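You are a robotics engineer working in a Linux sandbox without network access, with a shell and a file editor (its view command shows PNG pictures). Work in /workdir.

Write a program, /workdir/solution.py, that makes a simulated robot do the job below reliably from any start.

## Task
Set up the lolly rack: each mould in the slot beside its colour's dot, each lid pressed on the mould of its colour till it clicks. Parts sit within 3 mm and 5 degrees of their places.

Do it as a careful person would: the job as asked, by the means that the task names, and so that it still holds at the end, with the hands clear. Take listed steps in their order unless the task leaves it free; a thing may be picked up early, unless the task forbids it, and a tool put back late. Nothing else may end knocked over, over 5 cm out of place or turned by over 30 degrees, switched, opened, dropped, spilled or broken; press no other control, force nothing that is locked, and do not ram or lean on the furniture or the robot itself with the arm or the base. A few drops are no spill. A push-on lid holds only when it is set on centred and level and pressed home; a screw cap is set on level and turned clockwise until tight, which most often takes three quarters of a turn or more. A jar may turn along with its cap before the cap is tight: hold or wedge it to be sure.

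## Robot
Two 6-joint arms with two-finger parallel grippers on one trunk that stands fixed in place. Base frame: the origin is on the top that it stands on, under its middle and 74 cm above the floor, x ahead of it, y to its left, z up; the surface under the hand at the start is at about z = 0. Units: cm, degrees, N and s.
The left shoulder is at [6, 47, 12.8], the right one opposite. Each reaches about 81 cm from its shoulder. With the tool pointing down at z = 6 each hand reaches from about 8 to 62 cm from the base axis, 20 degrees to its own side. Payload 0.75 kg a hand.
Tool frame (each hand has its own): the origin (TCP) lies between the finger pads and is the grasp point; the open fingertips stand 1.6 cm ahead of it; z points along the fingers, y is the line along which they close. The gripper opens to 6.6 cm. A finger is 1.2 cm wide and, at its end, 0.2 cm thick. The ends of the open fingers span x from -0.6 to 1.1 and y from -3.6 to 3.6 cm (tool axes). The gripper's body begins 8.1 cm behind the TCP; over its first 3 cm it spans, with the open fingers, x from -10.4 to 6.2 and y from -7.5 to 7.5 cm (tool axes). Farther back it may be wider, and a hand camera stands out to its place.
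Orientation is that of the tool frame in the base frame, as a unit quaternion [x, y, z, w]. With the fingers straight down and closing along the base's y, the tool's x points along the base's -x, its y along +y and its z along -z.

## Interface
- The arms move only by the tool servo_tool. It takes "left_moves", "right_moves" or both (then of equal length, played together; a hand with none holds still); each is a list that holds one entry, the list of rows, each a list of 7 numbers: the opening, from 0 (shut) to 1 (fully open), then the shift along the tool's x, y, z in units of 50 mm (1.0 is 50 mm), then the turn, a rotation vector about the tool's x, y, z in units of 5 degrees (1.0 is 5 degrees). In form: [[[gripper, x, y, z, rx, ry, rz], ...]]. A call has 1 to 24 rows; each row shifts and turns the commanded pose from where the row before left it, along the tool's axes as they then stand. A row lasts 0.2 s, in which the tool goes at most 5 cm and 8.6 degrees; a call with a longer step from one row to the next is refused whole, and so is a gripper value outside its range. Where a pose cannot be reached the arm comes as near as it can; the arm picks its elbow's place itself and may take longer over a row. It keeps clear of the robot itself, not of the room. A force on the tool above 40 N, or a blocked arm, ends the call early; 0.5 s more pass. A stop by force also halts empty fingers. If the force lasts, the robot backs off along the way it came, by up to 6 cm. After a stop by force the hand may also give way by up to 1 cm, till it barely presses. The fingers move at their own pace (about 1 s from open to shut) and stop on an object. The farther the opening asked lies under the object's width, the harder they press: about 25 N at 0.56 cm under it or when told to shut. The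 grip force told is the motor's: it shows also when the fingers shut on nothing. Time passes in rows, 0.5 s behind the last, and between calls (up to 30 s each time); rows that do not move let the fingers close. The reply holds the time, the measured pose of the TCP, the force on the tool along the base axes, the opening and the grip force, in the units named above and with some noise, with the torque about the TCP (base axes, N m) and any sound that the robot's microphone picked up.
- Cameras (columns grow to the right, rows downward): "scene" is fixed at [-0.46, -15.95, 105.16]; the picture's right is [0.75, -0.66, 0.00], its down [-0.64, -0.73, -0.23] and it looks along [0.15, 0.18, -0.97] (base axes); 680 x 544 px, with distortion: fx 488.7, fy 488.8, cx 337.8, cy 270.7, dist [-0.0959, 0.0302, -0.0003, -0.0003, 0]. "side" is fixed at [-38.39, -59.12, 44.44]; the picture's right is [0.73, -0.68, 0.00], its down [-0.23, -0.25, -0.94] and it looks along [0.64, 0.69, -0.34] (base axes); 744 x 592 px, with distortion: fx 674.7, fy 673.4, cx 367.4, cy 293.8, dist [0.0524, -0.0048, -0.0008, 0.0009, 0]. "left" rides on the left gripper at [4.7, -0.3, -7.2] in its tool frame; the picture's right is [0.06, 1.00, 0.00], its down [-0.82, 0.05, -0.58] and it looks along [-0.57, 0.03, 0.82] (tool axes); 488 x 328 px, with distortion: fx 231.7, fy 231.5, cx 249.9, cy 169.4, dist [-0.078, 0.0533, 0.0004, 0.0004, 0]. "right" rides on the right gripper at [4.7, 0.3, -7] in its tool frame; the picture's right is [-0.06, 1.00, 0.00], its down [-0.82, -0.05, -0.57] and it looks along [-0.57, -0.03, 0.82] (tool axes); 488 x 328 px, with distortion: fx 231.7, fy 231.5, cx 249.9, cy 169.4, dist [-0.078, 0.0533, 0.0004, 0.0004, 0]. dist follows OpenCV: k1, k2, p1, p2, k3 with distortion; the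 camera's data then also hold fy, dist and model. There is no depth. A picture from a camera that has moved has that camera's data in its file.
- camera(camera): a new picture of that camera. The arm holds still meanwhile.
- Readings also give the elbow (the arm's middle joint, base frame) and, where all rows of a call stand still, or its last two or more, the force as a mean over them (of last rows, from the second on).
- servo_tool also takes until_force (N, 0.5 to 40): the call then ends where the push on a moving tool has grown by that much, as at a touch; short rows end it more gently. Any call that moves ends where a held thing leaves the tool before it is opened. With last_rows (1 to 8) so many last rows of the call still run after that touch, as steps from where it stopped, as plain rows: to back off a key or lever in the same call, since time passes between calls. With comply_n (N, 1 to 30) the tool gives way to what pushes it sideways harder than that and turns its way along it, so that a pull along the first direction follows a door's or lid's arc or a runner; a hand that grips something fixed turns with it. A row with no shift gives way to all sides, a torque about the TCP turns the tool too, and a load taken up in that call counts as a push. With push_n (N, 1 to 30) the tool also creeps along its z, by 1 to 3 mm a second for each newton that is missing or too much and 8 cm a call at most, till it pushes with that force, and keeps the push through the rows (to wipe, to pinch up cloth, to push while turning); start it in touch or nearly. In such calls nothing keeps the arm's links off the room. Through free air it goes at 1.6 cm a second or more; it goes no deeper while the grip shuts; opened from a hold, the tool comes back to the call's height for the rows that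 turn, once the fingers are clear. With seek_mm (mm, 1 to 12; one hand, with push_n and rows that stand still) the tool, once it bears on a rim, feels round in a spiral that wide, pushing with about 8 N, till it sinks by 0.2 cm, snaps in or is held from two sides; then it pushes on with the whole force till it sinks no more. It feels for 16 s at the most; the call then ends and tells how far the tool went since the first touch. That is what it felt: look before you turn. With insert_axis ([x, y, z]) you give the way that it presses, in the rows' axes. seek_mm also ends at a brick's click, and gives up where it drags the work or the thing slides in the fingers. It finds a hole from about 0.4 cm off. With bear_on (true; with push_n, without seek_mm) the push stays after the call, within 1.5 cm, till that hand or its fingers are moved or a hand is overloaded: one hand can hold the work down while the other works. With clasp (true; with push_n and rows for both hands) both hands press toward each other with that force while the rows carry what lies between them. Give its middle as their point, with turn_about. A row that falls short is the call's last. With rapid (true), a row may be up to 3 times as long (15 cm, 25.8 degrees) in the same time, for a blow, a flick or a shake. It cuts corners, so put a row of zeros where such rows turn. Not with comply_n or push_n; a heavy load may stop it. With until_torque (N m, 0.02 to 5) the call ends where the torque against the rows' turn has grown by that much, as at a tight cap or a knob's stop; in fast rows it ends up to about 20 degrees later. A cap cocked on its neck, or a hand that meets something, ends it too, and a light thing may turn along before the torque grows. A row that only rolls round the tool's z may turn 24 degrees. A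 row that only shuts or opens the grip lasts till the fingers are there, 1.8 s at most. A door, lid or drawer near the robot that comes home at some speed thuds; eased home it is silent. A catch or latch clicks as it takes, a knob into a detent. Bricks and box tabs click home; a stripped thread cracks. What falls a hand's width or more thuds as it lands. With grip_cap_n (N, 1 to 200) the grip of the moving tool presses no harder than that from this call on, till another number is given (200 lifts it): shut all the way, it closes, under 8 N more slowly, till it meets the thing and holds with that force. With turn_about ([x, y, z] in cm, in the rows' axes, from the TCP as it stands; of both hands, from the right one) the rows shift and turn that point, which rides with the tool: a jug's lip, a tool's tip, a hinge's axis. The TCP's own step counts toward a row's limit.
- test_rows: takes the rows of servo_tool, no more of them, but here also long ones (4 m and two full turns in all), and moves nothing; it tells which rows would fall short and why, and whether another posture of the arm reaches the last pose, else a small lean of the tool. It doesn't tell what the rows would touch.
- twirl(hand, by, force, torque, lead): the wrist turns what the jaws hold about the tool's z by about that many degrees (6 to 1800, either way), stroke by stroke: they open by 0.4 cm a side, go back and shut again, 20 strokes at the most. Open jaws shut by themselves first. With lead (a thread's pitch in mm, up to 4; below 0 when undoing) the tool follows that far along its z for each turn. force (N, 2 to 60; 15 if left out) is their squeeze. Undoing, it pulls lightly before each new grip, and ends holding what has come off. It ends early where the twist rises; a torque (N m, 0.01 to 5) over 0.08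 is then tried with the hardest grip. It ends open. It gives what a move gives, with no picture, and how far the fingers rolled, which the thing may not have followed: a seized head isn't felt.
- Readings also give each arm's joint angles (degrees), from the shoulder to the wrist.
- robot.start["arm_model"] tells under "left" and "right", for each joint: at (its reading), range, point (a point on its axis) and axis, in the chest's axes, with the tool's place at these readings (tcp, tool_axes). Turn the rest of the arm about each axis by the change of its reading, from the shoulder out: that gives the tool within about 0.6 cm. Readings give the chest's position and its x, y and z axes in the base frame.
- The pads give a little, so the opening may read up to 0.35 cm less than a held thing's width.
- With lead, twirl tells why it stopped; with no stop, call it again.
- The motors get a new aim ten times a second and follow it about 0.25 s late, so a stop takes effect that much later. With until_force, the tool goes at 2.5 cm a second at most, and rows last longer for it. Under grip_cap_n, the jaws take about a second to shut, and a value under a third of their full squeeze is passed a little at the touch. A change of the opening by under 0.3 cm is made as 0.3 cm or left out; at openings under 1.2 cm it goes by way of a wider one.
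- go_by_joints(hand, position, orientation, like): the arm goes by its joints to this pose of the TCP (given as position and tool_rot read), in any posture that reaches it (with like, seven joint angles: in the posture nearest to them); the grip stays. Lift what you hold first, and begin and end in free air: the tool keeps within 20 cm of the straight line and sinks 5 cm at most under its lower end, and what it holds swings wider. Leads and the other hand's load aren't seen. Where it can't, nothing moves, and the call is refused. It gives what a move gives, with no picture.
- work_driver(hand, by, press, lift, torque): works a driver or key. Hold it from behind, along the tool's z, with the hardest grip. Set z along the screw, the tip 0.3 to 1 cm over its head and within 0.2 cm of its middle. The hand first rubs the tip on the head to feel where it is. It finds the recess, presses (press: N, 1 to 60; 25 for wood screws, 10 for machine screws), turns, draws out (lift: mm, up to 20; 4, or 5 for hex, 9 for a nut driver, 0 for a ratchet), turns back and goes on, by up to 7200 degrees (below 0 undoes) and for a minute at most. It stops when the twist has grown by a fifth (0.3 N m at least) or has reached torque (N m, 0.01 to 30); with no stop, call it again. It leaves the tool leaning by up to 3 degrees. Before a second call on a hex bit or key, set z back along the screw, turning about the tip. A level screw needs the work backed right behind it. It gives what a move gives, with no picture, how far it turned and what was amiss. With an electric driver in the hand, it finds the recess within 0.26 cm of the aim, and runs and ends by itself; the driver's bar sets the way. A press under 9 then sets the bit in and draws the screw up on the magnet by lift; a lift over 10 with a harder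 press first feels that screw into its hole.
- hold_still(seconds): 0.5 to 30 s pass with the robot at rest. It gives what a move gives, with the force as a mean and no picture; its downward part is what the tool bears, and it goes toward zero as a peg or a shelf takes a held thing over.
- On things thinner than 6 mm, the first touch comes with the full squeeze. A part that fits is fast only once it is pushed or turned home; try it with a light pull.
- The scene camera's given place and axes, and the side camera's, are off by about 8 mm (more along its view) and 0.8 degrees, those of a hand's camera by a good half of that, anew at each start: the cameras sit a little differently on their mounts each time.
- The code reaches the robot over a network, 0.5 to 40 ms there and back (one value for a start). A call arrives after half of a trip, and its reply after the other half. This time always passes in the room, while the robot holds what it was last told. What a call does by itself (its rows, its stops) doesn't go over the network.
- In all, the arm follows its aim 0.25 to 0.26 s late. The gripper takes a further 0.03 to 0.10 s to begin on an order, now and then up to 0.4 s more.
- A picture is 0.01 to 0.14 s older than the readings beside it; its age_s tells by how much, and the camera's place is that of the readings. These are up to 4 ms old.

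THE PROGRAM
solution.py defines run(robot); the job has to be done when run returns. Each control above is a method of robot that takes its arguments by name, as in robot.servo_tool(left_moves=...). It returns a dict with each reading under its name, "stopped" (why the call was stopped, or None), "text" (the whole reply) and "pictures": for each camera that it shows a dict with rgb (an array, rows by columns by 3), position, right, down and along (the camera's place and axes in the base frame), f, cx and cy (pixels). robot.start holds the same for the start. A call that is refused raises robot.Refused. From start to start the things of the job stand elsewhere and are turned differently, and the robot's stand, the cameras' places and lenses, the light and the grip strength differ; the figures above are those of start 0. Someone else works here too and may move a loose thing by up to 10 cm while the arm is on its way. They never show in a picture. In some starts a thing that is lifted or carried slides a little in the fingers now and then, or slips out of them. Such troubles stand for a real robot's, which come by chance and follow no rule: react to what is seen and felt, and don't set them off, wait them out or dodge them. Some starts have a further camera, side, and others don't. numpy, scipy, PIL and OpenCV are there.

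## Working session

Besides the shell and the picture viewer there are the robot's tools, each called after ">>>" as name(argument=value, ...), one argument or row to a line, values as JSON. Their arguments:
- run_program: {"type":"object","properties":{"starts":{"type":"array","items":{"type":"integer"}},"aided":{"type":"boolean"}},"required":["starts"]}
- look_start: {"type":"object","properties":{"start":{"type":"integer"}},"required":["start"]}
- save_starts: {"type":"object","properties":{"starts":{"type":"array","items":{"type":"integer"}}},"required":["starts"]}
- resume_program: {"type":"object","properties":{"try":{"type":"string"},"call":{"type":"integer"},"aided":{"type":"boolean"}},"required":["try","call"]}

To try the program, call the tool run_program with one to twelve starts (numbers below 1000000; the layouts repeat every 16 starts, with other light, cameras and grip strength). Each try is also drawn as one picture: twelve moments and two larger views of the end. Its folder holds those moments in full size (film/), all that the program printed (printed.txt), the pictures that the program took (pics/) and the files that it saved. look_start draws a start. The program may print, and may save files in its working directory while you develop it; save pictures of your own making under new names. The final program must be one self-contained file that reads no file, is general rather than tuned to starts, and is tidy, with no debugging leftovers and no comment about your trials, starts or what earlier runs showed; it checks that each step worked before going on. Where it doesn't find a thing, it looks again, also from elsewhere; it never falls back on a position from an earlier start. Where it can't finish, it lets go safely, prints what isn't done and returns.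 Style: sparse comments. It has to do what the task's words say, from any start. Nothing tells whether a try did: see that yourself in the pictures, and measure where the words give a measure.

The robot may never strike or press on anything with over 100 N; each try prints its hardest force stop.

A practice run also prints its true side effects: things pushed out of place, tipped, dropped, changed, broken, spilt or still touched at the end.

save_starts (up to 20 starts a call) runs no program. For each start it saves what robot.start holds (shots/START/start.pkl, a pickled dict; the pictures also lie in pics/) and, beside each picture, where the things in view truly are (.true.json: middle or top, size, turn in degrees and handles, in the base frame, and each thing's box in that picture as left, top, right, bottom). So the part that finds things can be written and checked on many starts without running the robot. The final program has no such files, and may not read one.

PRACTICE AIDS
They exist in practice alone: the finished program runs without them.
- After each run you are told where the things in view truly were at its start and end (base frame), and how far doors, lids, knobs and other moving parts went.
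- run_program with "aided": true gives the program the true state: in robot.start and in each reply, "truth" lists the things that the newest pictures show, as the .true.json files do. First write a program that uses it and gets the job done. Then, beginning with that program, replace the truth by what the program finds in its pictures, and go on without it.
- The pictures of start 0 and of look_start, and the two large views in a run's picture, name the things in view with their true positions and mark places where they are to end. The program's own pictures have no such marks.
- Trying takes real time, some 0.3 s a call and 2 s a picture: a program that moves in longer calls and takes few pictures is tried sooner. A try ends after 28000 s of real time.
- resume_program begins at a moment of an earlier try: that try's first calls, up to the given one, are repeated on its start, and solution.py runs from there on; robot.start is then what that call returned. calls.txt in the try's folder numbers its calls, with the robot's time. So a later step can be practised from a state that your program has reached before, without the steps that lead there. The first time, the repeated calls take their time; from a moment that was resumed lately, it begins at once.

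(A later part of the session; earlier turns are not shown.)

>>> run_program(
  starts=[2,4,7,9,12,13,15,21,22,24,30,16],
  aided=true,
)

```text
start 2: the program ran to its end; ended at 908 s after 583 calls; force stops 0; side effects: none; picture: runs/016_start2/film.png
truly, at the start (base frame, cm): lolly rack middle [30.3, 4.6, 4.1], turned 33.0 degrees; red mould middle [32.3, 43.0, 4.4], turned -154.0 degrees; yellow mould middle [39.1, 25.1, 4.4], turned -94.0 degrees; green mould middle [8.6, 8.5, 4.4], turned 0.0 degrees; blue mould middle [29.1, 22.9, 4.4], turned 54.0 degrees; red lid middle [35.4, -42.6, 1.8], turned -111.0 degrees; yellow lid middle [26.7, -16.3, 1.8], turned 28.0 degrees; green lid middle [47.1, -30.6, 1.8], turned 34.0 degrees; blue lid middle [22.8, -48.3, 1.8], turned -17.0 degrees; leaflet middle [57.0, -4.4, 13.3], turned -91.0 degrees; lid holder middle [29.3, -34.6, 3.4], turned -91.0 degrees
truly, at the end (base frame, cm): lolly rack middle [30.4, 4.6, 4.1], turned 33.0 degrees; red mould middle [28.2, -0.4, 5.0], turned 33.0 degrees; yellow mould middle [35.8, 4.5, 5.0], turned 32.0 degrees; green mould middle [25.0, 4.8, 5.0], turned -147.0 degrees; blue mould middle [32.5, 9.5, 5.0], turned -147.0 degrees; red lid middle [28.2, -0.4, 8.9], turned -147.0 degrees; yellow lid middle [35.8, 4.5, 8.9], turned 32.0 degrees; green lid middle [25.0, 4.8, 8.9], turned 32.0 degrees; blue lid middle [32.5, 9.5, 8.9], turned -148.0 degrees; lid holder middle [29.3, -34.6, 3.4], turned -91.0 degrees
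 L Hy-14 > fit
[550 858s]    held red lid q 0.81 w 0.96 change [-0.    0.    0.   -0.11 -0.23 -0.08] vs Tx-120 [-0.05 -0.02 -0.12  0.66 -1.25 -0.41] true [37.2, -12.6, 18.0] yaw -176.0 tilt 62
[553 864s]    see red lid q 0.84 [ 0.11 -0.1   0.18  0.73  0.38 -0.34] 
[555 866s]    see red lid q 0.83 [ 0.04  0.   -0.02 -0.61 -0.06 -0.54] 
[557 868s]    see red lid q 0.83 [-0.03  0.01  0.05 -0.74  0.19 -0.12] 
[558 869s]    shut 1.08
[561 872s]    held red lid q 0.80 w 1.08 change [-0.04  0.09  0.07 -0.41 -0.   -0.02] vs Hy-14 [ 0.01 -0.03  0.23  0.28  0.15 -0.21] true [37.2, -12.6, 17.9] yaw -176.0 tilt 63
[562 877s] plan red lid fit
[564 881s]    rack left True share 1.00 n 116 moved [ 0.05  0.05 -0.02  0.05  0.02  0.01]
[564 881s]    held red lid q 0.89 w 1.08 change [ 0.01  0.01 -0.04 -0.16 -0.    0.14] vs Hy-14 [ 0.03 -0.02  0.19  0.12  0.15 -0.07] true [28.1, -0.4, 16.6] yaw -148.0 tilt 1
[565 884s]    down z 17.9 F [ 1.9 -1.   0.3] off [-0.01 -0.04 -0.01 -0.12  0.05  0.06]
[566 885s]    down z 17.0 F [ 1.  -2.1 -1.1] off [ 0.15 -0.02 -0.14 -0.19 -0.2   0.04]
[567 887s]    down z 14.0 F [ 0.   0.3 -1.8] off [ 0.03  0.   -0.15  0.14  0.06 -0.29]
[568 887s]    rack left True share 0.84 n 120 moved [ 0.06  0.04 -0.02 -0.04  0.01  0.03]
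[568 887s]    held red lid q 0.84 w 1.08 change [ 0.   -0.01  0.02 -0.04 -0.    0.41] vs Hy-14 [ 0.03 -0.03  0.21  0.08  0.15  0.34] true [28.2, -0.4, 10.2] yaw -147.0 tilt 1
[569 889s]    down z 12.8 F [-0.4  0.5 -1.5] off [-0.03  0.07 -0.11  0.16  0.    0.07]
[570 891s]    lean 5 F [ 1.38 -2.41  2.43] off [-0.01  0.04 -0.01  0.05 -0.03  0.08] h 0.18
[571 892s]    lean 9 F [ 2.14 -3.45  9.76] off [-0.01  0.03 -0.07 -0.22  0.13  0.25] h 0.11
[572 893s]    lean 13 F [ 0.55 -0.88  8.81] off [-0.01  0.04  0.01 -0.22  0.13  0.25] h 0.12
[573 895s]    lean 17 F [ 0.48 -1.08  8.78] off [-0.    0.08 -0.   -0.14  0.15 -0.01] h 0.12
[574 896s]     heard: snap
[574 896s]    lean 21 F [ 0.56 -1.44 10.01] off [-0.01  0.06 -0.09  0.    0.07 -0.02] h 0.03
[575 897s]    lean 0 F [ 2.46 -3.39  5.14] off [ 0.01 -0.01  0.   -0.14  0.07  0.01] h 0.03
[578 900s]    rack left True share 0.98 n 134 moved [ 0.02  0.02  0.01  0.09  0.07 -0.08]
[578 900s]    see red lid q 0.73 [-0.05  0.13 -0.01  0.1  -0.   -0.13] true [28.2, -0.4, 8.9] yaw -147.0 tilt 0
The red lid is in place.
[583 908s]    rack scene True share 0.95 n 156 moved [-0.01  0.02 -0.   -0.01 -0.06 -0.02]
[583 908s] survey  
The rack is set up.
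[583 908s] END real 984s cpu 74s setbacks 1

start 4: the program ran to its end; ended at 987 s after 624 calls; force stops 0; side effects: none; picture: runs/016_start4/film.png
truly, at the start (base frame, cm): lolly rack middle [32.8, 3.6, 4.1], turned -141.0 degrees; red mould middle [35.0, 33.7, 4.4], turned -118.0 degrees; yellow mould middle [42.6, 23.5, 4.4], turned 52.0 degrees; green mould middle [18.7, 25.3, 4.4], turned 129.0 degrees; blue mould middle [24.8, 49.0, 4.4], turned -40.0 degrees; red lid middle [35.5, -21.1, 1.8], turned -137.0 degrees; yellow lid middle [13.7, -29.6, 1.8], turned -142.0 degrees; green lid middle [41.4, -28.4, 1.8], turned 170.0 degrees; blue lid middle [26.9, -18.0, 1.8], turned 55.0 degrees; lid holder middle [25.7, -25.7, 3.4], turned -110.0 degrees; leaflet middle [59.9, 10.8, 13.3], turned -90.0 degrees
truly, at the end (base frame, cm): lolly rack middle [32.8, 3.6, 4.1], turned -141.0 degrees; red mould middle [34.5, 8.7, 5.0], turned 39.0 degrees; yellow mould middle [27.5, 3.1, 5.0], turned -141.0 degrees; green mould middle [38.2, 4.1, 5.0], turned -142.0 degrees; blue mould middle [31.1, -1.7, 5.0], turned -141.0 degrees; red lid middle [35.5, -21.1, 1.8], turned -137.0 degrees; yellow lid middle [27.5, 3.1, 8.9], turned 38.0 degrees; green lid middle [38.2, 4.1, 8.9], turned 37.0 degrees; blue lid middle [31.1, -1.7, 8.9], turned 38.0 degrees; lid holder middle [25.7, -25.7, 3.4], turned -110.0 degrees
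1   0.22]
[585 945s] plan red lid None
Setback with the red lid: the right hand cannot get at it.
[591 954s]    rack scene True share 0.92 n 209 moved [-0.02  0.09  0.11 -0.17 -0.12  0.04]
[591 954s] survey rl:36,-21/101 
[591 954s] plan red lid None
There is no way to bring the red lid home for now.
[594 956s]    rack scene True share 0.98 n 185 moved [-0.03  0.03  0.1  -0.16 -0.13 -0.03]
[594 956s] survey rl:36,-21/101 
[594 956s] plan red lid None
There is no way to bring the red lid home for now.
[597 958s]    rack scene True share 0.98 n 185 moved [-0.03  0.03  0.1  -0.16 -0.13 -0.02]
[597 958s] survey rl:35,-21/100 
[597 958s] plan red lid pick R Hx90 > hand over L Ty120 > hand over R Hy-36 > fit
[599 964s]    locate red lid q 0.88 (array([ 35.64, -20.86,   1.43]), 101) 0.24 true [35.5, -21.1, 1.8] yaw -137.0 tilt 103
[599 964s]    rack right True share 0.77 n 34 moved [ 0.28 -0.36 -0.26 -0.15  0.81 -0.37]
[599 964s]    holder True share 1.00 [ 0.13  0.13  0.08  0.04 -0.25 -0.15]
[599 964s] plan red lid None
Setback with the red lid: the right hand cannot get at it.
[606 974s]    rack scene True share 0.93 n 211 moved [-0.07  0.08  0.09 -0.2  -0.14  0.01]
[606 974s] survey rl:36,-21/100 
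[606 974s] plan red lid None
There is no way to bring the red lid home for now.
[609 976s]    rack scene True share 0.99 n 187 moved [-0.03  0.03  0.1  -0.18 -0.12 -0.  ]
[609 976s] survey rl:36,-21/99 
[609 976s] plan red lid None
There is no way to bring the red lid home for now.
[612 978s]    rack scene True share 0.98 n 186 moved [-0.02  0.03  0.08 -0.19 -0.13 -0.  ]
[612 978s] survey rl:36,-21/99 
[612 978s] plan red lid None
There is no way to bring the red lid home for now.
[615 980s]    rack scene True share 0.98 n 185 moved [-0.03  0.02  0.08 -0.16 -0.12 -0.  ]
[615 980s] survey rl:36,-21/98 
[615 980s] plan red lid None
There is no way to bring the red lid home for now.
[618 982s]    rack scene True share 0.98 n 185 moved [-0.02  0.02  0.08 -0.16 -0.11 -0.  ]
[618 982s] survey rl:36,-21/98 
[618 982s] plan red lid None
There is no way to bring the red lid home for now.
[621 984s]    rack scene True share 0.98 n 186 moved [-0.03  0.03  0.08 -0.18 -0.13 -0.02]
[621 984s] survey rl:36,-21/97 
[621 984s] plan red lid None
There is no way to bring the red lid home for now.
[624 987s]    rack scene True share 0.98 n 186 moved [-0.03  0.02  0.08 -0.17 -0.13 -0.01]
[624 987s] survey rl:36,-21/97 
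Not in place: red lid.
[624 987s] END real 1009s cpu 88s setbacks 12

start 7: the program ran to its end; ended at 694 s after 466 calls; force stops 0; side effects: none; picture: runs/016_start7/film.png
truly, at the start (base frame, cm): lolly rack middle [25.5, 6.8, 4.1], turned -102.0 degrees; red mould middle [42.0, 27.6, 4.4], turned -79.0 degrees; yellow mould middle [35.6, 34.0, 4.4], turned -104.0 degrees; green mould middle [30.0, 26.0, 4.4], turned -161.0 degrees; blue mould middle [20.4, 34.4, 4.4], turned -49.0 degrees; red lid middle [42.6, -16.4, 1.8], turned -122.0 degrees; yellow lid middle [22.9, -18.7, 1.8], turned 115.0 degrees; green lid middle [46.5, -7.4, 1.8], turned -120.0 degrees; blue lid middle [30.7, -19.3, 1.8], turned 85.0 degrees; lid holder middle [37.9, -25.9, 3.4], turned -82.0 degrees; leaflet middle [60.3, 8.5, 13.3], turned -82.0 degrees
truly, at the end (base frame, cm): lolly rack middle [25.4, 7.0, 4.1], turned -102.0 degrees; red mould middle [23.4, 12.0, 5.0], turned -102.0 degrees; yellow mould middle [21.5, 3.3, 5.0], turned -102.0 degrees; green mould middle [29.3, 10.8, 5.0], turned 78.0 degrees; blue mould middle [27.3, 2.0, 5.0], turned -103.0 degrees; red lid middle [23.4, 12.0, 8.9], turned -102.0 degrees; yellow lid middle [21.5, 3.3, 8.9], turned 78.0 degrees; green lid middle [29.3, 10.8, 8.9], turned 78.0 degrees; blue lid middle [27.3, 2.0, 8.9], turned 77.0 degrees; lid holder middle [37.9, -25.9, 3.4], turned -82.0 degrees
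 1.09
[441 655s]    held blue lid q 0.85 w 1.09 change [-0.01  0.06  0.06  0.61 -0.01  0.26] vs Hy7 [0.02 0.07 0.05 0.32 1.48 0.8 ] true [33.8, -11.1, 16.9] yaw 169.0 tilt 64
[442 659s] plan blue lid fit
[444 664s]    rack left True share 1.00 n 50 moved [-0.01 -0.03  0.04 -0.04 -0.01 -0.1 ]
[444 664s]    held blue lid q 0.76 w 1.08 change [ 0.07  0.02  0.59 -0.67 -0.   -1.32] vs Hy7 [ 0.09  0.09  0.64 -0.34  1.48 -0.53] true [27.5, 2.1, 20.9] yaw 78.0 tilt 3
[446 666s]    rack left True share 1.00 n 62 moved [-0.   -0.04  0.03 -0.03 -0.   -0.05]
[446 666s]    held blue lid q 0.81 w 1.08 change [ 0.18 -0.03 -0.19  0.59  0.    0.54] vs Hy7 [0.27 0.05 0.45 0.24 1.48 0.02] true [27.3, 2.1, 16.1] yaw 77.0 tilt 3
[447 668s]    down z 18.3 F [-0.3  0.9 -1.7] off [-0.12 -0.01 -0.53  0.39  0.38  0.12]
[448 670s]    down z 17.4 F [-0.3 -0.6 -0.6] off [ 0.01 -0.05 -0.15  0.06 -0.02 -0.12]
[449 672s]    down z 14.4 F [ 0.5  0.5 -0.5] off [ 0.14  0.01 -0.11  0.07  0.1  -0.15]
[450 672s]    rack left False share 1.00 n 18 moved [ 0.02 -0.   -0.02  0.02 -0.01 -0.08]
[450 672s]    held blue lid q 0.77 w 1.08 change [-0.16  0.04  0.18 -0.53  0.   -0.46] vs Hy7 [ 0.1   0.09  0.62 -0.28  1.48 -0.44] true [27.5, 1.9, 10.2] yaw 77.0 tilt 3
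[451 674s]    down z 13.4 F [-0.8  1.3 -0.5] off [-0.08  0.02 -0.07  0.03  0.07 -0.17]
[452 675s]    lean 5 F [-0.01  0.05 -0.24] off [-0.03  0.01 -0.02  0.1  -0.02 -0.17] h 0.21
[453 677s]    lean 9 F [ 0.86 -1.66  2.54] off [-0.06  0.07 -0.09  0.2   0.05 -0.16] h 0.12
[454 678s]    lean 13 F [ 0.57 -1.78  5.72] off [-0.07  0.07 -0.02  0.2   0.05 -0.16] h 0.10
[455 679s]    lean 17 F [ 2.02 -4.12 10.09] off [-0.1   0.05 -0.1   0.04  0.07 -0.13] h -0.00
[456 681s]    lean 21 F [ 0.98 -2.82 12.98] off [-0.1   0.05  0.    0.04  0.07 -0.13] h -0.00
[457 682s]    lean 25 F [ 0.76 -2.87 14.94] off [-0.1   0.06 -0.    0.04  0.07 -0.12] h -0.00
[458 683s]     heard: snap
[458 683s]    lean 29 F [ 2.27 -6.16 16.15] off [-0.11  0.01 -0.07 -0.05 -0.01 -0.26] h -0.07
[459 684s]    lean 0 F [-0.22  0.68  0.21] off [-0.01 -0.03  0.02 -0.09 -0.07  0.01] h -0.05
[462 688s]    rack left True share 1.00 n 69 moved [-0.01 -0.03 -0.    0.06 -0.01 -0.14]
[462 688s]    see blue lid q 0.72 [-0.06  0.04 -0.09  0.04 -0.25 -0.63] true [27.3, 2.0, 8.9] yaw 77.0 tilt 0
The blue lid is in place.
[466 694s]    rack scene True share 1.00 n 177 moved [ 0.01  0.03  0.    0.01 -0.04  0.09]
[466 694s] survey  
The rack is set up.
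[466 694s] END real 767s cpu 66s setbacks 1

start 9: the program ran to its end; ended at 707 s after 462 calls; force stops 0; side effects: none; picture: runs/016_start9/film.png
truly, at the start (base frame, cm): lolly rack middle [25.6, 17.6, 4.1], turned -15.0 degrees; red mould middle [52.4, 37.6, 4.4], turned 139.0 degrees; yellow mould middle [26.8, 33.7, 4.4], turned 30.0 degrees; green mould middle [16.1, 31.2, 4.4], turned 140.0 degrees; blue mould middle [32.1, 54.2, 4.4], turned -108.0 degrees; red lid middle [23.9, -8.0, 1.8], turned 26.0 degrees; yellow lid middle [25.1, -35.8, 1.8], turned -90.0 degrees; green lid middle [38.9, -25.0, 6.7], turned -139.0 degrees; blue lid middle [19.0, -20.5, 1.8], turned -89.0 degrees; lid holder middle [26.6, -26.3, 3.4], turned -62.0 degrees; leaflet middle [58.4, 4.1, 13.3], turned -100.0 degrees
truly, at the end (base frame, cm): lolly rack middle [25.6, 17.6, 4.1], turned -15.0 degrees; red mould middle [20.5, 15.9, 5.0], turned 165.0 degrees; yellow mould middle [29.0, 13.5, 5.0], turned -15.0 degrees; green mould middle [22.1, 21.7, 5.0], turned 165.0 degrees; blue mould middle [30.6, 19.4, 5.0], turned 165.0 degrees; red lid middle [20.5, 15.9, 8.9], turned 165.0 degrees; yellow lid middle [29.0, 13.5, 8.9], turned -15.0 degrees; green lid middle [22.1, 21.7, 8.9], turned 165.0 degrees; blue lid middle [30.6, 19.4, 8.9], turned -15.0 degrees; lid holder middle [26.6, -26.3, 3.4], turned -62.0 degrees
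-0.3  -0.25  0.51]
[433 667s]    see red lid q 0.83 [ 0.01  0.01  0.05 -0.5  -0.22 -0.39] 
[435 669s]    see red lid q 0.87 [-0.   -0.01 -0.04  0.48  0.2  -0.05] 
[436 670s]    shut 1.09
[439 673s]    held red lid q 0.85 w 1.09 change [ 0.   -0.06  0.    1.14 -0.01  0.06] vs Hy0 [-0.05  0.04  0.13  0.65  0.04 -0.42] true [23.3, 2.5, 17.4] yaw 165.0 tilt 58
[440 677s] plan red lid fit
[442 680s]    rack left True share 1.00 n 69 moved [ 0.04  0.05  0.03  0.07  0.03 -0.15]
[442 680s]    held red lid q 0.86 w 1.09 change [ 0.02  0.02  0.01 -0.37 -0.   -0.2 ] vs Hy0 [-0.03  0.07  0.14  0.28  0.03 -0.62] true [20.4, 15.7, 21.6] yaw 165.0 tilt 1
[444 683s]    rack left True share 0.97 n 57 moved [ 0.03  0.05  0.    0.2   0.03 -0.12]
[444 683s]    held red lid q 0.84 w 1.09 change [ 0.    0.   -0.01  0.02  0.   -0.07] vs Hy0 [-0.03  0.07  0.13  0.3   0.03 -0.69] true [20.4, 15.8, 16.0] yaw 164.0 tilt 1
[445 685s]    down z 17.9 F [ 1.5 -1.6  0.7] off [ 0.08 -0.11  0.03 -0.07 -0.02  0.08]
[446 686s]    down z 17.0 F [-0.2  1.5 -1.3] off [ 0.    0.06  0.05  0.05 -0.04  0.09]
[447 689s]    down z 14.0 F [ 1.2 -0.1 -0.6] off [ 0.06 -0.03 -0.07  0.02 -0.04  0.09]
[448 689s]    rack left True share 0.96 n 88 moved [ 0.04  0.04 -0.02  0.2   0.04 -0.07]
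[448 689s]    held red lid q 0.80 w 1.09 change [-0.   -0.01  0.01  0.11 -0.    0.49] vs Hy0 [-0.03  0.06  0.14  0.41  0.03 -0.2 ] true [20.5, 15.8, 10.3] yaw 164.0 tilt 1
[449 691s]    down z 12.8 F [ 0.8  0.4 -0.8] off [ 0.04 -0.01 -0.07  0.13 -0.05 -0.06]
[450 692s]    lean 5 F [ 0.16 -0.26  0.08] off [ 0.04 -0.01 -0.    0.13 -0.05  0.05] h 0.23
[451 694s]    lean 9 F [ 0.89 -1.81  1.86] off [ 0.02  0.02 -0.04  0.13 -0.06  0.05] h 0.19
[452 695s]    lean 13 F [ 0.31 -0.08  4.77] off [ 0.02  0.02 -0.02  0.13 -0.06  0.05] h 0.17
[453 696s]    lean 17 F [ 0.73 -1.62 11.36] off [ 0.02 -0.   -0.05  0.04  0.08  0.05] h 0.12
[454 698s]     heard: snap
[454 698s]    lean 21 F [ 1.2  -2.05 11.56] off [ 0.02  0.06 -0.07  0.15  0.06  0.05] h 0.05
[455 699s]    lean 0 F [-0.22 -0.89  3.32] off [ 0.   -0.    0.01 -0.11  0.02  0.  ] h 0.06
[458 702s]    rack left True share 0.97 n 88 moved [ 0.03  0.01  0.01  0.15  0.06 -0.09]
[458 702s]    see red lid q 0.74 [ 0.03  0.04  0.03  0.17 -0.   -0.39] true [20.5, 15.9, 8.9] yaw 165.0 tilt 0
The red lid is in place.
[462 707s]    rack scene True share 1.00 n 125 moved [-0.05  0.04 -0.01  0.04  0.01 -0.  ]
[462 707s] survey  
The rack is set up.
[462 707s] END real 765s cpu 66s setbacks 1

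start 12: the program ran to its end; ended at 929 s after 619 calls; force stops 0; side effects: none; picture: runs/016_start12/film.png
truly, at the start (base frame, cm): lolly rack middle [26.9, -11.0, 4.1], turned 128.0 degrees; red mould middle [50.4, 21.5, 4.4], turned -174.0 degrees; yellow mould middle [22.0, 8.3, 4.4], turned -92.0 degrees; green mould middle [29.6, 22.0, 4.4], turned -53.0 degrees; blue mould middle [19.7, 35.5, 4.4], turned 108.0 degrees; red lid middle [38.6, -33.1, 6.5], turned 80.0 degrees; yellow lid middle [17.0, -31.3, 1.8], turned 176.0 degrees; green lid middle [48.6, -40.8, 1.8], turned 136.0 degrees; blue lid middle [30.7, -46.3, 1.8], turned 78.0 degrees; lid holder middle [33.9, -38.4, 3.4], turned -92.0 degrees
truly, at the end (base frame, cm): lolly rack middle [27.0, -10.9, 4.1], turned 129.0 degrees; red mould middle [32.2, -12.4, 5.0], turned 129.0 degrees; yellow mould middle [26.6, -5.4, 5.0], turned 129.0 degrees; green mould middle [27.5, -16.2, 5.0], turned 129.0 degrees; blue mould middle [21.9, -9.2, 5.0], turned -51.0 degrees; red lid middle [32.2, -12.4, 8.9], turned -51.0 degrees; yellow lid middle [26.6, -5.4, 8.9], turned 129.0 degrees; green lid middle [48.6, -40.8, 1.8], turned 136.0 degrees; blue lid middle [21.9, -9.2, 8.9], turned 128.0 degrees; lid holder middle [33.9, -38.4, 3.4], turned -92.0 degrees
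83 897s]     heard: snap
[583 897s]    lean 33 F [  4.92 -12.41  21.15] off [-0.12  0.21 -0.05  0.27 -0.04  0.15] h 0.16
[584 898s]    lean 0 F [ 2.51 -5.12  2.64] off [-0.02 -0.02  0.   -0.07  0.12 -0.09] h 0.16
[587 902s]    rack left True share 0.93 n 40 moved [-0.03  0.05  0.05  0.07  0.28  0.11]
[587 902s]    see red lid q 0.81 [0.   0.11 0.   0.54 0.31 0.19] true [32.2, -12.4, 8.9] yaw -51.0 tilt 0
The red lid is in place.
[592 910s]    rack scene True share 0.96 n 187 moved [ 0.06  0.06  0.01 -0.03  0.   -0.05]
[592 910s] survey gl:49,-41/102 
[592 910s] plan green lid None
There is no way to bring the green lid home for now.
[595 912s]    rack scene True share 1.00 n 184 moved [ 0.03  0.03  0.01 -0.02  0.01 -0.  ]
[595 912s] survey gl:49,-41/102 
[595 912s] plan green lid None
There is no way to bring the green lid home for now.
[598 914s]    rack scene True share 1.00 n 184 moved [ 0.02  0.02  0.01 -0.02  0.02 -0.  ]
[598 914s] survey gl:49,-41/102 
[598 914s] plan green lid None
There is no way to bring the green lid home for now.
[601 916s]    rack scene True share 1.00 n 184 moved [ 0.02  0.02  0.01 -0.02  0.02  0.  ]
[601 916s] survey gl:49,-41/102 
[601 916s] plan green lid None
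There is no way to bring the green lid home for now.
[604 919s]    rack scene True share 1.00 n 184 moved [ 0.01  0.01  0.01 -0.03  0.02  0.  ]
[604 919s] survey gl:49,-41/102 
[604 919s] plan green lid None
There is no way to bring the green lid home for now.
[607 921s]    rack scene True share 1.00 n 184 moved [ 0.01  0.01  0.01 -0.02  0.01  0.  ]
[607 921s] survey gl:49,-41/102 
[607 921s] plan green lid None
There is no way to bring the green lid home for now.
[610 923s]    rack scene True share 1.00 n 184 moved [ 0.01  0.01  0.01 -0.03  0.02  0.01]
[610 923s] survey gl:49,-41/102 
[610 923s] plan green lid None
There is no way to bring the green lid home for now.
[613 925s]    rack scene True share 1.00 n 184 moved [ 0.01  0.01  0.01 -0.03  0.01  0.01]
[613 925s] survey gl:49,-41/102 
[613 925s] plan green lid None
There is no way to bring the green lid home for now.
[616 927s]    rack scene True share 1.00 n 184 moved [ 0.01  0.01  0.01 -0.03  0.02  0.  ]
[616 927s] survey gl:49,-41/102 
[616 927s] plan green lid None
There is no way to bring the green lid home for now.
[619 929s]    rack scene True share 1.00 n 184 moved [ 0.01  0.01  0.01 -0.02  0.02 -0.  ]
[619 929s] survey gl:49,-41/102 
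Not in place: green lid.
[619 929s] END real 1001s cpu 76s setbacks 10

start 13: the program ran to its end; ended at 683 s after 446 calls; force stops 0; side effects: none; picture: runs/016_start13/film.png
truly, at the start (base frame, cm): lolly rack middle [18.4, -1.1, 4.1], turned 74.0 degrees; red mould middle [36.7, 39.7, 4.4], turned -38.0 degrees; yellow mould middle [23.6, 25.7, 4.4], turned 145.0 degrees; green mould middle [15.6, 16.8, 4.4], turned 158.0 degrees; blue mould middle [25.2, 34.4, 4.4], turned -109.0 degrees; red lid middle [34.8, -36.3, 1.8], turned -109.0 degrees; yellow lid middle [11.9, -27.7, 1.8], turned -179.0 degrees; green lid middle [45.6, -23.2, 1.8], turned -171.0 degrees; blue lid middle [25.9, -35.3, 1.8], turned 52.0 degrees; leaflet middle [51.3, 6.1, 13.3], turned -90.0 degrees; lid holder middle [32.3, -27.9, 3.4], turned -104.0 degrees
truly, at the end (base frame, cm): lolly rack middle [18.4, -1.0, 4.1], turned 74.0 degrees; red mould middle [20.0, -6.2, 5.0], turned -106.0 degrees; yellow mould middle [22.6, 2.5, 5.0], turned 74.0 degrees; green mould middle [14.4, -4.5, 5.0], turned 74.0 degrees; blue mould middle [16.8, 4.2, 5.0], turned -106.0 degrees; red lid middle [20.0, -6.2, 8.9], turned -107.0 degrees; yellow lid middle [22.6, 2.5, 8.9], turned 75.0 degrees; green lid middle [14.4, -4.5, 8.9], turned -106.0 degrees; blue lid middle [16.8, 4.2, 8.9], turned -107.0 degrees; lid holder middle [32.3, -27.9, 3.4], turned -104.0 degrees
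le 1 calls [-0.14  0.04 -0.07] -> [ 0.05 -0.03  0.06 -0.27 -0.33  0.3 ]
[418 639s]    see red lid q 0.87 [ 0.04 -0.03 -0.   -0.15 -0.5   1.07] 
[419 641s]    shut 1.09
[422 644s]    held red lid q 0.87 w 1.09 change [-0.01 -0.04 -0.    0.24 -0.   -0.1 ] vs Hy-14 [ 0.06 -0.05  0.   -0.1  -0.5  -0.32] true [37.5, -12.7, 18.0] yaw -176.0 tilt 62
[423 648s] plan red lid fit
[425 653s]    rack left True share 1.00 n 138 moved [ 0.04 -0.02  0.01 -0.27  0.16  0.02]
[425 653s]    held red lid q 0.87 w 1.09 change [-0.   -0.01  0.02 -0.16  0.   -0.2 ] vs Hy-14 [ 0.06 -0.06  0.03 -0.27 -0.5  -0.52] true [19.9, -6.2, 19.0] yaw -107.0 tilt 0
[427 656s]    rack left True share 1.00 n 129 moved [ 0.04  0.   -0.   -0.2   0.11  0.02]
[427 656s]    held red lid q 0.86 w 1.09 change [-0.01  0.    0.01  0.22  0.   -0.18] vs Hy-14 [ 0.05 -0.06  0.03 -0.05 -0.49 -0.7 ] true [19.9, -6.3, 15.6] yaw -107.0 tilt 1
[428 657s]    down z 17.7 F [-0.3  0.7 -1.3] off [ 0.02  0.05 -0.24  0.08 -0.04 -0.05]
[429 659s]    down z 16.8 F [ 0.6 -2.   0.4] off [ 0.07  0.   -0.19 -0.02 -0.1   0.07]
[430 661s]    down z 13.8 F [-1.1  2.8 -1.5] off [-0.04  0.09 -0.36  0.35  0.1   0.1 ]
[431 661s]    rack left True share 0.83 n 132 moved [ 0.03  0.02 -0.01 -0.2   0.07  0.01]
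[431 661s]    held red lid q 0.80 w 1.09 change [ 0.   -0.    0.    0.22 -0.   -0.15] vs Hy-14 [ 0.05 -0.06  0.04  0.17 -0.49 -0.85] true [20.0, -6.2, 10.0] yaw -107.0 tilt 0
[432 663s]    down z 12.6 F [-0.8  0.1 -1.1] off [ 0.04  0.    0.05 -0.16 -0.01  0.16]
[433 664s]    lean 5 F [ 0.66 -1.93  0.8 ] off [ 0.05  0.   -0.06 -0.16 -0.01  0.16] h 0.30
[434 666s]    lean 9 F [ 0.38 -2.33  3.59] off [ 0.01  0.14 -0.2   0.17  0.11  0.14] h 0.10
[435 667s]    lean 13 F [ 0.71 -2.54  9.16] off [-0.    0.13 -0.01  0.1   0.05  0.24] h 0.09
[436 668s]    lean 17 F [-0.07  0.02 11.28] off [-0.    0.14 -0.01  0.17  0.09 -0.02] h 0.08
[437 669s]     heard: snap
[437 669s]    lean 21 F [ 0.19 -1.14 10.35] off [-0.02  0.11 -0.07  0.16 -0.05  0.16] h 0.00
[438 671s]    lean 0 F [ 1.04 -2.49  1.59] off [ 0.04 -0.05  0.01 -0.16  0.02  0.  ] h 0.02
[441 674s]    rack left True share 0.99 n 135 moved [ 0.04  0.01  0.01 -0.14  0.16 -0.03]
[441 674s]    see red lid q 0.74 [ 0.03  0.02 -0.   -0.17  0.15 -0.42] true [20.0, -6.2, 8.9] yaw -107.0 tilt 0
The red lid is in place.
[446 683s]    rack scene True share 0.93 n 171 moved [-0.04  0.01  0.07 -0.05 -0.03 -0.01]
[446 683s] survey  
The rack is set up.
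[446 683s] END real 765s cpu 60s setbacks 0

start 15: the program ran to its end; ended at 838 s after 558 calls; force stops 0; side effects: none; picture: runs/016_start15/film.png
truly, at the start (base frame, cm): lolly rack middle [25.9, -7.5, 4.1], turned -50.0 degrees; red mould middle [35.5, 29.3, 4.4], turned -78.0 degrees; yellow mould middle [34.7, 8.5, 4.4], turned 170.0 degrees; green mould middle [13.7, 12.4, 4.4], turned -119.0 degrees; blue mould middle [14.4, 32.1, 4.4], turned 69.0 degrees; red lid middle [37.1, -33.5, 1.8], turned 86.0 degrees; yellow lid middle [19.9, -34.6, 1.8], turned -176.0 degrees; green lid middle [47.4, -36.9, 1.8], turned 162.0 degrees; blue lid middle [29.5, -43.0, 6.8], turned -102.0 degrees; leaflet middle [54.0, -2.8, 13.3], turned -97.0 degrees; lid holder middle [32.5, -43.6, 3.4], turned -102.0 degrees
truly, at the end (base frame, cm): lolly rack middle [25.9, -7.6, 4.1], turned -50.0 degrees; red mould middle [20.7, -6.0, 5.0], turned -49.0 degrees; yellow mould middle [26.5, -13.1, 5.0], turned -50.0 degrees; green mould middle [25.3, -2.3, 5.0], turned -50.0 degrees; blue mould middle [31.1, -9.2, 5.0], turned -50.0 degrees; red lid middle [20.7, -6.0, 8.9], turned 130.0 degrees; yellow lid middle [26.5, -13.1, 8.9], turned -50.0 degrees; green lid middle [25.3, -2.3, 8.9], turned 130.0 degrees; blue lid middle [31.1, -9.2, 8.9], turned -50.0 degrees; lid holder middle [32.5, -43.6, 3.4], turned -102.0 degrees
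] yaw 130.0 tilt 1
[535 808s]    settle 1 calls [-0.18 -0.17 -0.13] -> [-0.03 -0.07  0.14  0.02 -0.08  0.2 ]
[536 808s]    rack left True share 1.00 n 44 moved [ 0.02  0.02  0.02 -0.07 -0.07  0.  ]
[536 808s]    held red lid q 0.83 w 1.08 change [ 0.01 -0.03 -0.01  0.36 -0.01  0.13] vs Hy14 [-0.17 -0.02  0.15  0.27  0.27  0.4 ] true [20.6, -6.2, 16.1] yaw 130.0 tilt 1
[537 810s]    down z 18.0 F [ 1.  -4.5  1.2] off [-0.04 -0.1   0.   -0.21  0.2   0.27]
[538 812s]    down z 17.1 F [-0.9  3.3 -2.7] off [-0.08 -0.01 -0.21  0.23  0.24 -0.03]
[539 814s]    down z 14.1 F [-0.8  3.  -2.1] off [-0.04  0.11 -0.24  0.55  0.35  0.07]
[540 814s]    rack left True share 0.91 n 94 moved [ 0.05 -0.11  0.01 -0.1   0.07 -0.06]
[540 814s]    held red lid q 0.78 w 1.08 change [ 0.   -0.   -0.02 -0.06 -0.01 -0.63] vs Hy14 [-0.16 -0.03  0.13  0.22  0.26 -0.23] true [20.6, -5.9, 10.1] yaw 130.0 tilt 0
[541 815s]    settle 1 calls [-0.09  0.18  0.09] -> [ 0.01  0.02  0.09  0.34 -0.05 -0.  ]
[542 815s]    rack left True share 1.00 n 91 moved [ 0.03 -0.08  0.01 -0.1   0.12 -0.08]
[542 815s]    held red lid q 0.80 w 1.08 change [-0.01  0.01  0.01 -0.04 -0.01  0.19] vs Hy14 [-0.17 -0.02  0.15  0.17  0.25 -0.04] true [20.8, -6.2, 10.1] yaw 130.0 tilt 1
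[543 817s]    down z 12.9 F [-0.9  2.2 -1. ] off [-0.07  0.03  0.19 -0.23  0.11  0.06]
[544 818s]    lean 5 F [-0.52  1.12 -0.46] off [-0.08  0.12  0.03 -0.03  0.27  0.07] h 0.43
[545 820s]    lean 9 F [-0.23 -0.01  0.54] off [-0.06  0.17  0.02  0.18  0.19  0.14] h 0.42
[546 821s]    lean 13 F [ 0.37 -1.06  0.97] off [-0.09  0.23 -0.27  0.48  0.3   0.14] h 0.13
[547 822s]    lean 17 F [0.27 0.16 7.22] off [-0.11  0.23 -0.05  0.48  0.3   0.14] h 0.08
[548 824s]    lean 21 F [ 0.92 -4.02 15.19] off [-0.11  0.22  0.    0.33  0.25  0.12] h 0.08
[549 825s]    lean 25 F [ 0.95 -3.53 17.6 ] off [-0.11  0.2  -0.02  0.22  0.29  0.1 ] h 0.06
[550 826s]     heard: snap
[550 826s]    lean 29 F [ 0.58 -2.48 17.18] off [-0.08  0.22 -0.1   0.33  0.25  0.11] h -0.04
[551 828s]    lean 0 F [-0.06  1.4   1.34] off [-0.01  0.    0.01 -0.02  0.26  0.09] h -0.02
[554 831s]    rack left True share 0.98 n 54 moved [ 0.03 -0.05  0.01 -0.1   0.01 -0.04]
[554 831s]    see red lid q 0.78 [-0.01  0.1  -0.02  0.02  0.03 -0.12] true [20.7, -6.0, 8.9] yaw 130.0 tilt 0
The red lid is in place.
[558 838s]    rack scene True share 0.99 n 140 moved [-0.02  0.04 -0.03  0.08  0.05  0.06]
[558 838s] survey  
The rack is set up.
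[558 838s] END real 938s cpu 66s setbacks 0

start 21: the program ran to its end; ended at 1014 s after 707 calls; force stops 0; side effects: none; picture: runs/016_start21/film.png
truly, at the start (base frame, cm): lolly rack middle [29.1, -4.2, 4.1], turned 112.0 degrees; red mould middle [29.3, 31.9, 4.4], turned -31.0 degrees; yellow mould middle [36.0, 14.4, 4.4], turned 177.0 degrees; green mould middle [8.3, 10.4, 4.4], turned -130.0 degrees; blue mould middle [26.1, 43.4, 4.4], turned -33.0 degrees; red lid middle [32.1, -23.4, 1.8], turned -63.0 degrees; yellow lid middle [18.1, -23.1, 1.8], turned -66.0 degrees; green lid middle [44.8, -39.9, 1.8], turned 174.0 degrees; blue lid middle [24.9, -45.1, 1.8], turned -120.0 degrees; leaflet middle [52.8, -7.4, 13.3], turned -92.0 degrees; lid holder middle [27.2, -31.0, 3.4], turned -93.0 degrees
truly, at the end (base frame, cm): lolly rack middle [29.0, -4.0, 4.1], turned 112.0 degrees; red mould middle [33.4, -6.9, 5.0], turned -68.0 degrees; yellow mould middle [30.1, 1.4, 5.0], turned 112.0 degrees; green mould middle [27.9, -9.2, 5.0], turned -68.0 degrees; blue mould middle [24.5, -0.9, 5.0], turned -68.0 degrees; red lid middle [33.4, -6.9, 8.9], turned 112.0 degrees; yellow lid middle [30.1, 1.4, 8.9], turned 112.0 degrees; green lid middle [27.9, -9.2, 8.9], turned 112.0 degrees; blue lid middle [24.5, -0.9, 8.9], turned 113.0 degrees; lid holder middle [27.2, -31.0, 3.4], turned -93.0 degrees
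s] plan red lid fit
[683 981s]    rack left True share 0.93 n 40 moved [-0.12  0.09  0.08 -0.06  0.09  0.21]
[683 981s]    held red lid q 0.76 w 1.08 change [ 0.28  0.    0.63 -0.13 -0.01 -0.  ] vs Hy28 [ 0.21 -0.03  0.78  0.2   0.32  0.03] true [33.5, -7.1, 20.7] yaw 112.0 tilt 2
[685 984s]    rack left True share 1.00 n 23 moved [-0.04 -0.04 -0.02  0.15  0.19  0.05]
[685 984s]    held red lid q 0.72 w 1.08 change [-0.   -0.01  0.   -0.39 -0.01 -0.73] vs Hy28 [ 0.21 -0.04  0.79 -0.19  0.31 -0.7 ] true [33.5, -7.1, 15.8] yaw 112.0 tilt 2
[686 986s]    down z 18.6 F [-1.   2.5 -2.5] off [-0.06 -0.06 -0.6   0.5   0.5  -0.06]
[687 987s]    down z 17.7 F [ 2.3 -2.1  1.4] off [ 0.05 -0.05 -0.22  0.16  0.03 -0.02]
[688 990s]    down z 14.7 F [ 0.8 -2.6  0.8] off [-0.11 -0.1   0.15 -0.14  0.01  0.06]
[689 990s]    rack left False share 0.66 n 23 moved [-0.04 -0.03  0.03  0.14  0.22  0.11]
[689 990s]    held red lid q 0.74 w 1.08 change [-0.18 -0.01  0.08  0.53 -0.01  0.74] vs Hy28 [ 0.03 -0.04  0.87  0.34  0.3   0.04] true [33.4, -7.2, 10.5] yaw 112.0 tilt 2
[692 994s]    settle 3 calls [-0.04 -0.21  0.49] -> [ 0.02 -0.01 -0.06  0.06 -0.1  -0.22]
[693 994s]    rack left False share 1.00 n 8 moved [ 0.   -0.04  0.02 -0.02 -0.   -0.01]
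[693 994s]    held red lid q 0.73 w 1.08 change [-0.    0.    0.04  0.02 -0.01  0.04] vs Hy28 [ 0.02 -0.04  0.91  0.36  0.3   0.08] true [33.4, -6.9, 10.0] yaw 112.0 tilt 1
[694 996s]    down z 13.6 F [-0.3  0.3 -1.5] off [-0.06 -0.04  0.05 -0.01  0.25 -0.11]
[695 997s]    lean 5 F [ 0.73 -1.13  0.19] off [-0.05 -0.04 -0.02 -0.01  0.25 -0.11] h 0.33
[696 998s]    lean 9 F [ 3.55 -7.01  5.2 ] off [-0.06 -0.06 -0.17 -0.08  0.19  0.05] h 0.16
[697 1000s]    lean 13 F [ 4.4  -8.99  9.88] off [-0.05 -0.08 -0.08 -0.15  0.1   0.05] h 0.08
[698 1001s]    lean 17 F [ 3.87 -7.95 11.34] off [-0.06 -0.08 -0.01 -0.15  0.1   0.05] h 0.07
[699 1002s]     heard: snap
[699 1002s]    lean 21 F [ 4.84 -9.87 11.41] off [-0.06 -0.08 -0.02 -0.32  0.05 -0.03] h 0.05
[700 1004s]    lean 0 F [-0.26  0.09  1.66] off [ 0.01 -0.01  0.04  0.   -0.    0.  ] h 0.09
[703 1007s]    rack left True share 1.00 n 34 moved [-0.09 -0.03 -0.02  0.2   0.2   0.32]
[703 1007s]    see red lid q 0.74 [-0.05  0.07 -0.    0.72  0.28  0.34] true [33.4, -6.9, 8.9] yaw 112.0 tilt 0
The red lid is in place.
[707 1014s]    rack scene True share 1.00 n 145 moved [ 0.04  0.07  0.   -0.04 -0.02 -0.25]
[707 1014s] survey  
The rack is set up.
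[707 1014s] END real 1068s cpu 80s setbacks 7

start 22: the program ran to its end; ended at 1447 s after 978 calls; force stops 0; side effects: none; picture: runs/016_start22/film.png
truly, at the start (base frame, cm): lolly rack middle [21.0, -6.9, 4.1], turned 8.0 degrees; red mould middle [34.6, 39.8, 4.4], turned -38.0 degrees; yellow mould middle [46.0, 10.8, 4.4], turned -87.0 degrees; green mould middle [23.0, 10.5, 4.4], turned -61.0 degrees; blue mould middle [33.2, 16.4, 4.4], turned -94.0 degrees; red lid middle [30.2, -35.8, 1.8], turned -101.0 degrees; yellow lid middle [14.3, -20.5, 1.8], turned -49.0 degrees; green lid middle [39.7, -33.5, 1.8], turned -35.0 degrees; blue lid middle [24.7, -19.5, 1.8], turned 49.0 degrees; lid holder middle [27.8, -28.7, 3.4], turned -78.0 degrees; leaflet middle [62.8, -4.5, 13.3], turned -90.0 degrees
truly, at the end (base frame, cm): lolly rack middle [21.0, -6.3, 4.1], turned 8.0 degrees; red mould middle [17.0, -9.9, 5.0], turned 8.0 degrees; yellow mould middle [25.9, -8.6, 5.0], turned -172.0 degrees; green mould middle [16.1, -3.9, 5.0], turned -172.0 degrees; blue mould middle [25.0, -2.6, 5.0], turned -172.0 degrees; red lid middle [17.0, -9.9, 8.9], turned 8.0 degrees; yellow lid middle [25.9, -8.6, 8.9], turned -172.0 degrees; green lid middle [16.1, -3.9, 8.9], turned 8.0 degrees; blue lid middle [25.0, -2.6, 8.9], turned 7.0 degrees; lid holder middle [26.9, -28.9, 3.4], turned -80.0 degrees
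   rack left True share 0.92 n 68 moved [ 0.01 -0.01  0.05  0.12  0.38  0.21]
[950 1410s]    held red lid q 0.69 w 1.90 change [ 0.01 -0.   -0.    0.02 -0.01  0.28] vs Hx21 [ 0.07  0.01  0.79 -0.2   0.9  -0.  ] true [17.1, -9.8, 16.1] yaw 8.0 tilt 2
[951 1412s]    down z 18.7 F [-0.5 -4.5  2. ] off [-0.05 -0.03 -0.16  0.03 -0.03 -0.05]
[952 1414s]    down z 17.8 F [-2.2  4.4 -2.3] off [-0.05 -0.    0.    0.19  0.01  0.11]
[953 1416s]    down z 14.8 F [ 0.6 -2.3  1.9] off [-0.06 -0.08  0.45 -0.37  0.04 -0.04]
[954 1416s]    rack left True share 0.84 n 61 moved [-0.01 -0.03 -0.02 -0.07  0.21 -0.23]
[954 1416s]    held red lid q 0.63 w 1.90 change [-0.07 -0.01  0.06 -0.69 -0.01 -0.75] vs Hx21 [ 0.01 -0.    0.86 -0.89  0.89 -0.76] true [17.1, -10.0, 10.9] yaw 8.0 tilt 3
[959 1423s]    settle 4 calls [-0.02  0.16 -0.27] -> [ 0.    0.01 -0.11 -0.03  0.11 -0.08]
[960 1423s]    rack left True share 0.65 n 58 moved [-0.03 -0.    0.01 -0.06 -0.   -0.09]
[960 1423s]    held red lid q 0.64 w 1.90 change [-0.03  0.01  0.04 -0.03 -0.    0.4 ] vs Hx21 [-0.02  0.    0.89 -0.93  0.89 -0.37] true [17.2, -9.7, 10.0] yaw 7.0 tilt 3
[961 1425s]    down z 13.6 F [ 0.  -5.5  2.2] off [-0.09 -0.17 -0.03 -0.23  0.04 -0.08]
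[962 1426s]    lean 5 F [-0.06 -2.42  1.04] off [-0.12 -0.12 -0.05 -0.23  0.19 -0.11] h 0.22
[963 1427s]    lean 9 F [ 0.65 -7.75  7.52] off [-0.12 -0.1  -0.1  -0.33  0.17  0.14] h 0.12
[964 1429s]    lean 13 F [ 1.01 -8.8   7.95] off [-0.13 -0.08 -0.   -0.17  0.18  0.14] h 0.12
[965 1430s]    lean 17 F [ 0.95 -9.35 10.82] off [-0.13 -0.07 -0.01 -0.17  0.17  0.14] h 0.11
[966 1431s]    lean 21 F [  1.59 -11.97  15.49] off [-0.13 -0.05 -0.02 -0.25  0.13  0.31] h 0.09
[967 1432s]    lean 25 F [ 0.85 -7.65 14.55] off [-0.19 -0.01 -0.   -0.24  0.12  0.23] h 0.09
[968 1434s]    lean 29 F [ 0.94 -8.21 16.59] off [-0.2   0.03 -0.02 -0.08  0.12  0.23] h 0.07
[969 1435s]     heard: snap
[969 1435s]    lean 33 F [  1.91 -13.23  22.91] off [-0.24  0.06 -0.08  0.    0.13 -0.1 ] h -0.01
[970 1436s]    lean 0 F [ 0.97 -5.09  4.39] off [ 0.01  0.    0.02 -0.08  0.23 -0.04] h 0.01
[973 1440s]    rack left True share 0.72 n 86 moved [ 0.04  0.12  0.07  0.13  0.27 -0.37]
[973 1440s]    see red lid q 0.60 [ 0.08  0.07  0.05  1.21  0.1  -0.24] true [17.0, -9.9, 8.9] yaw 8.0 tilt 0
The red lid is in place.
[978 1447s]    rack scene True share 0.85 n 183 moved [-0.04  0.    0.03  0.05 -0.02 -0.  ]
[978 1447s] survey  
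The rack is set up.
[978 1447s] END real 1529s cpu 87s setbacks 2

start 24: the program ran to its end; ended at 936 s after 602 calls; force stops 0; side effects: none; picture: runs/016_start24/film.png
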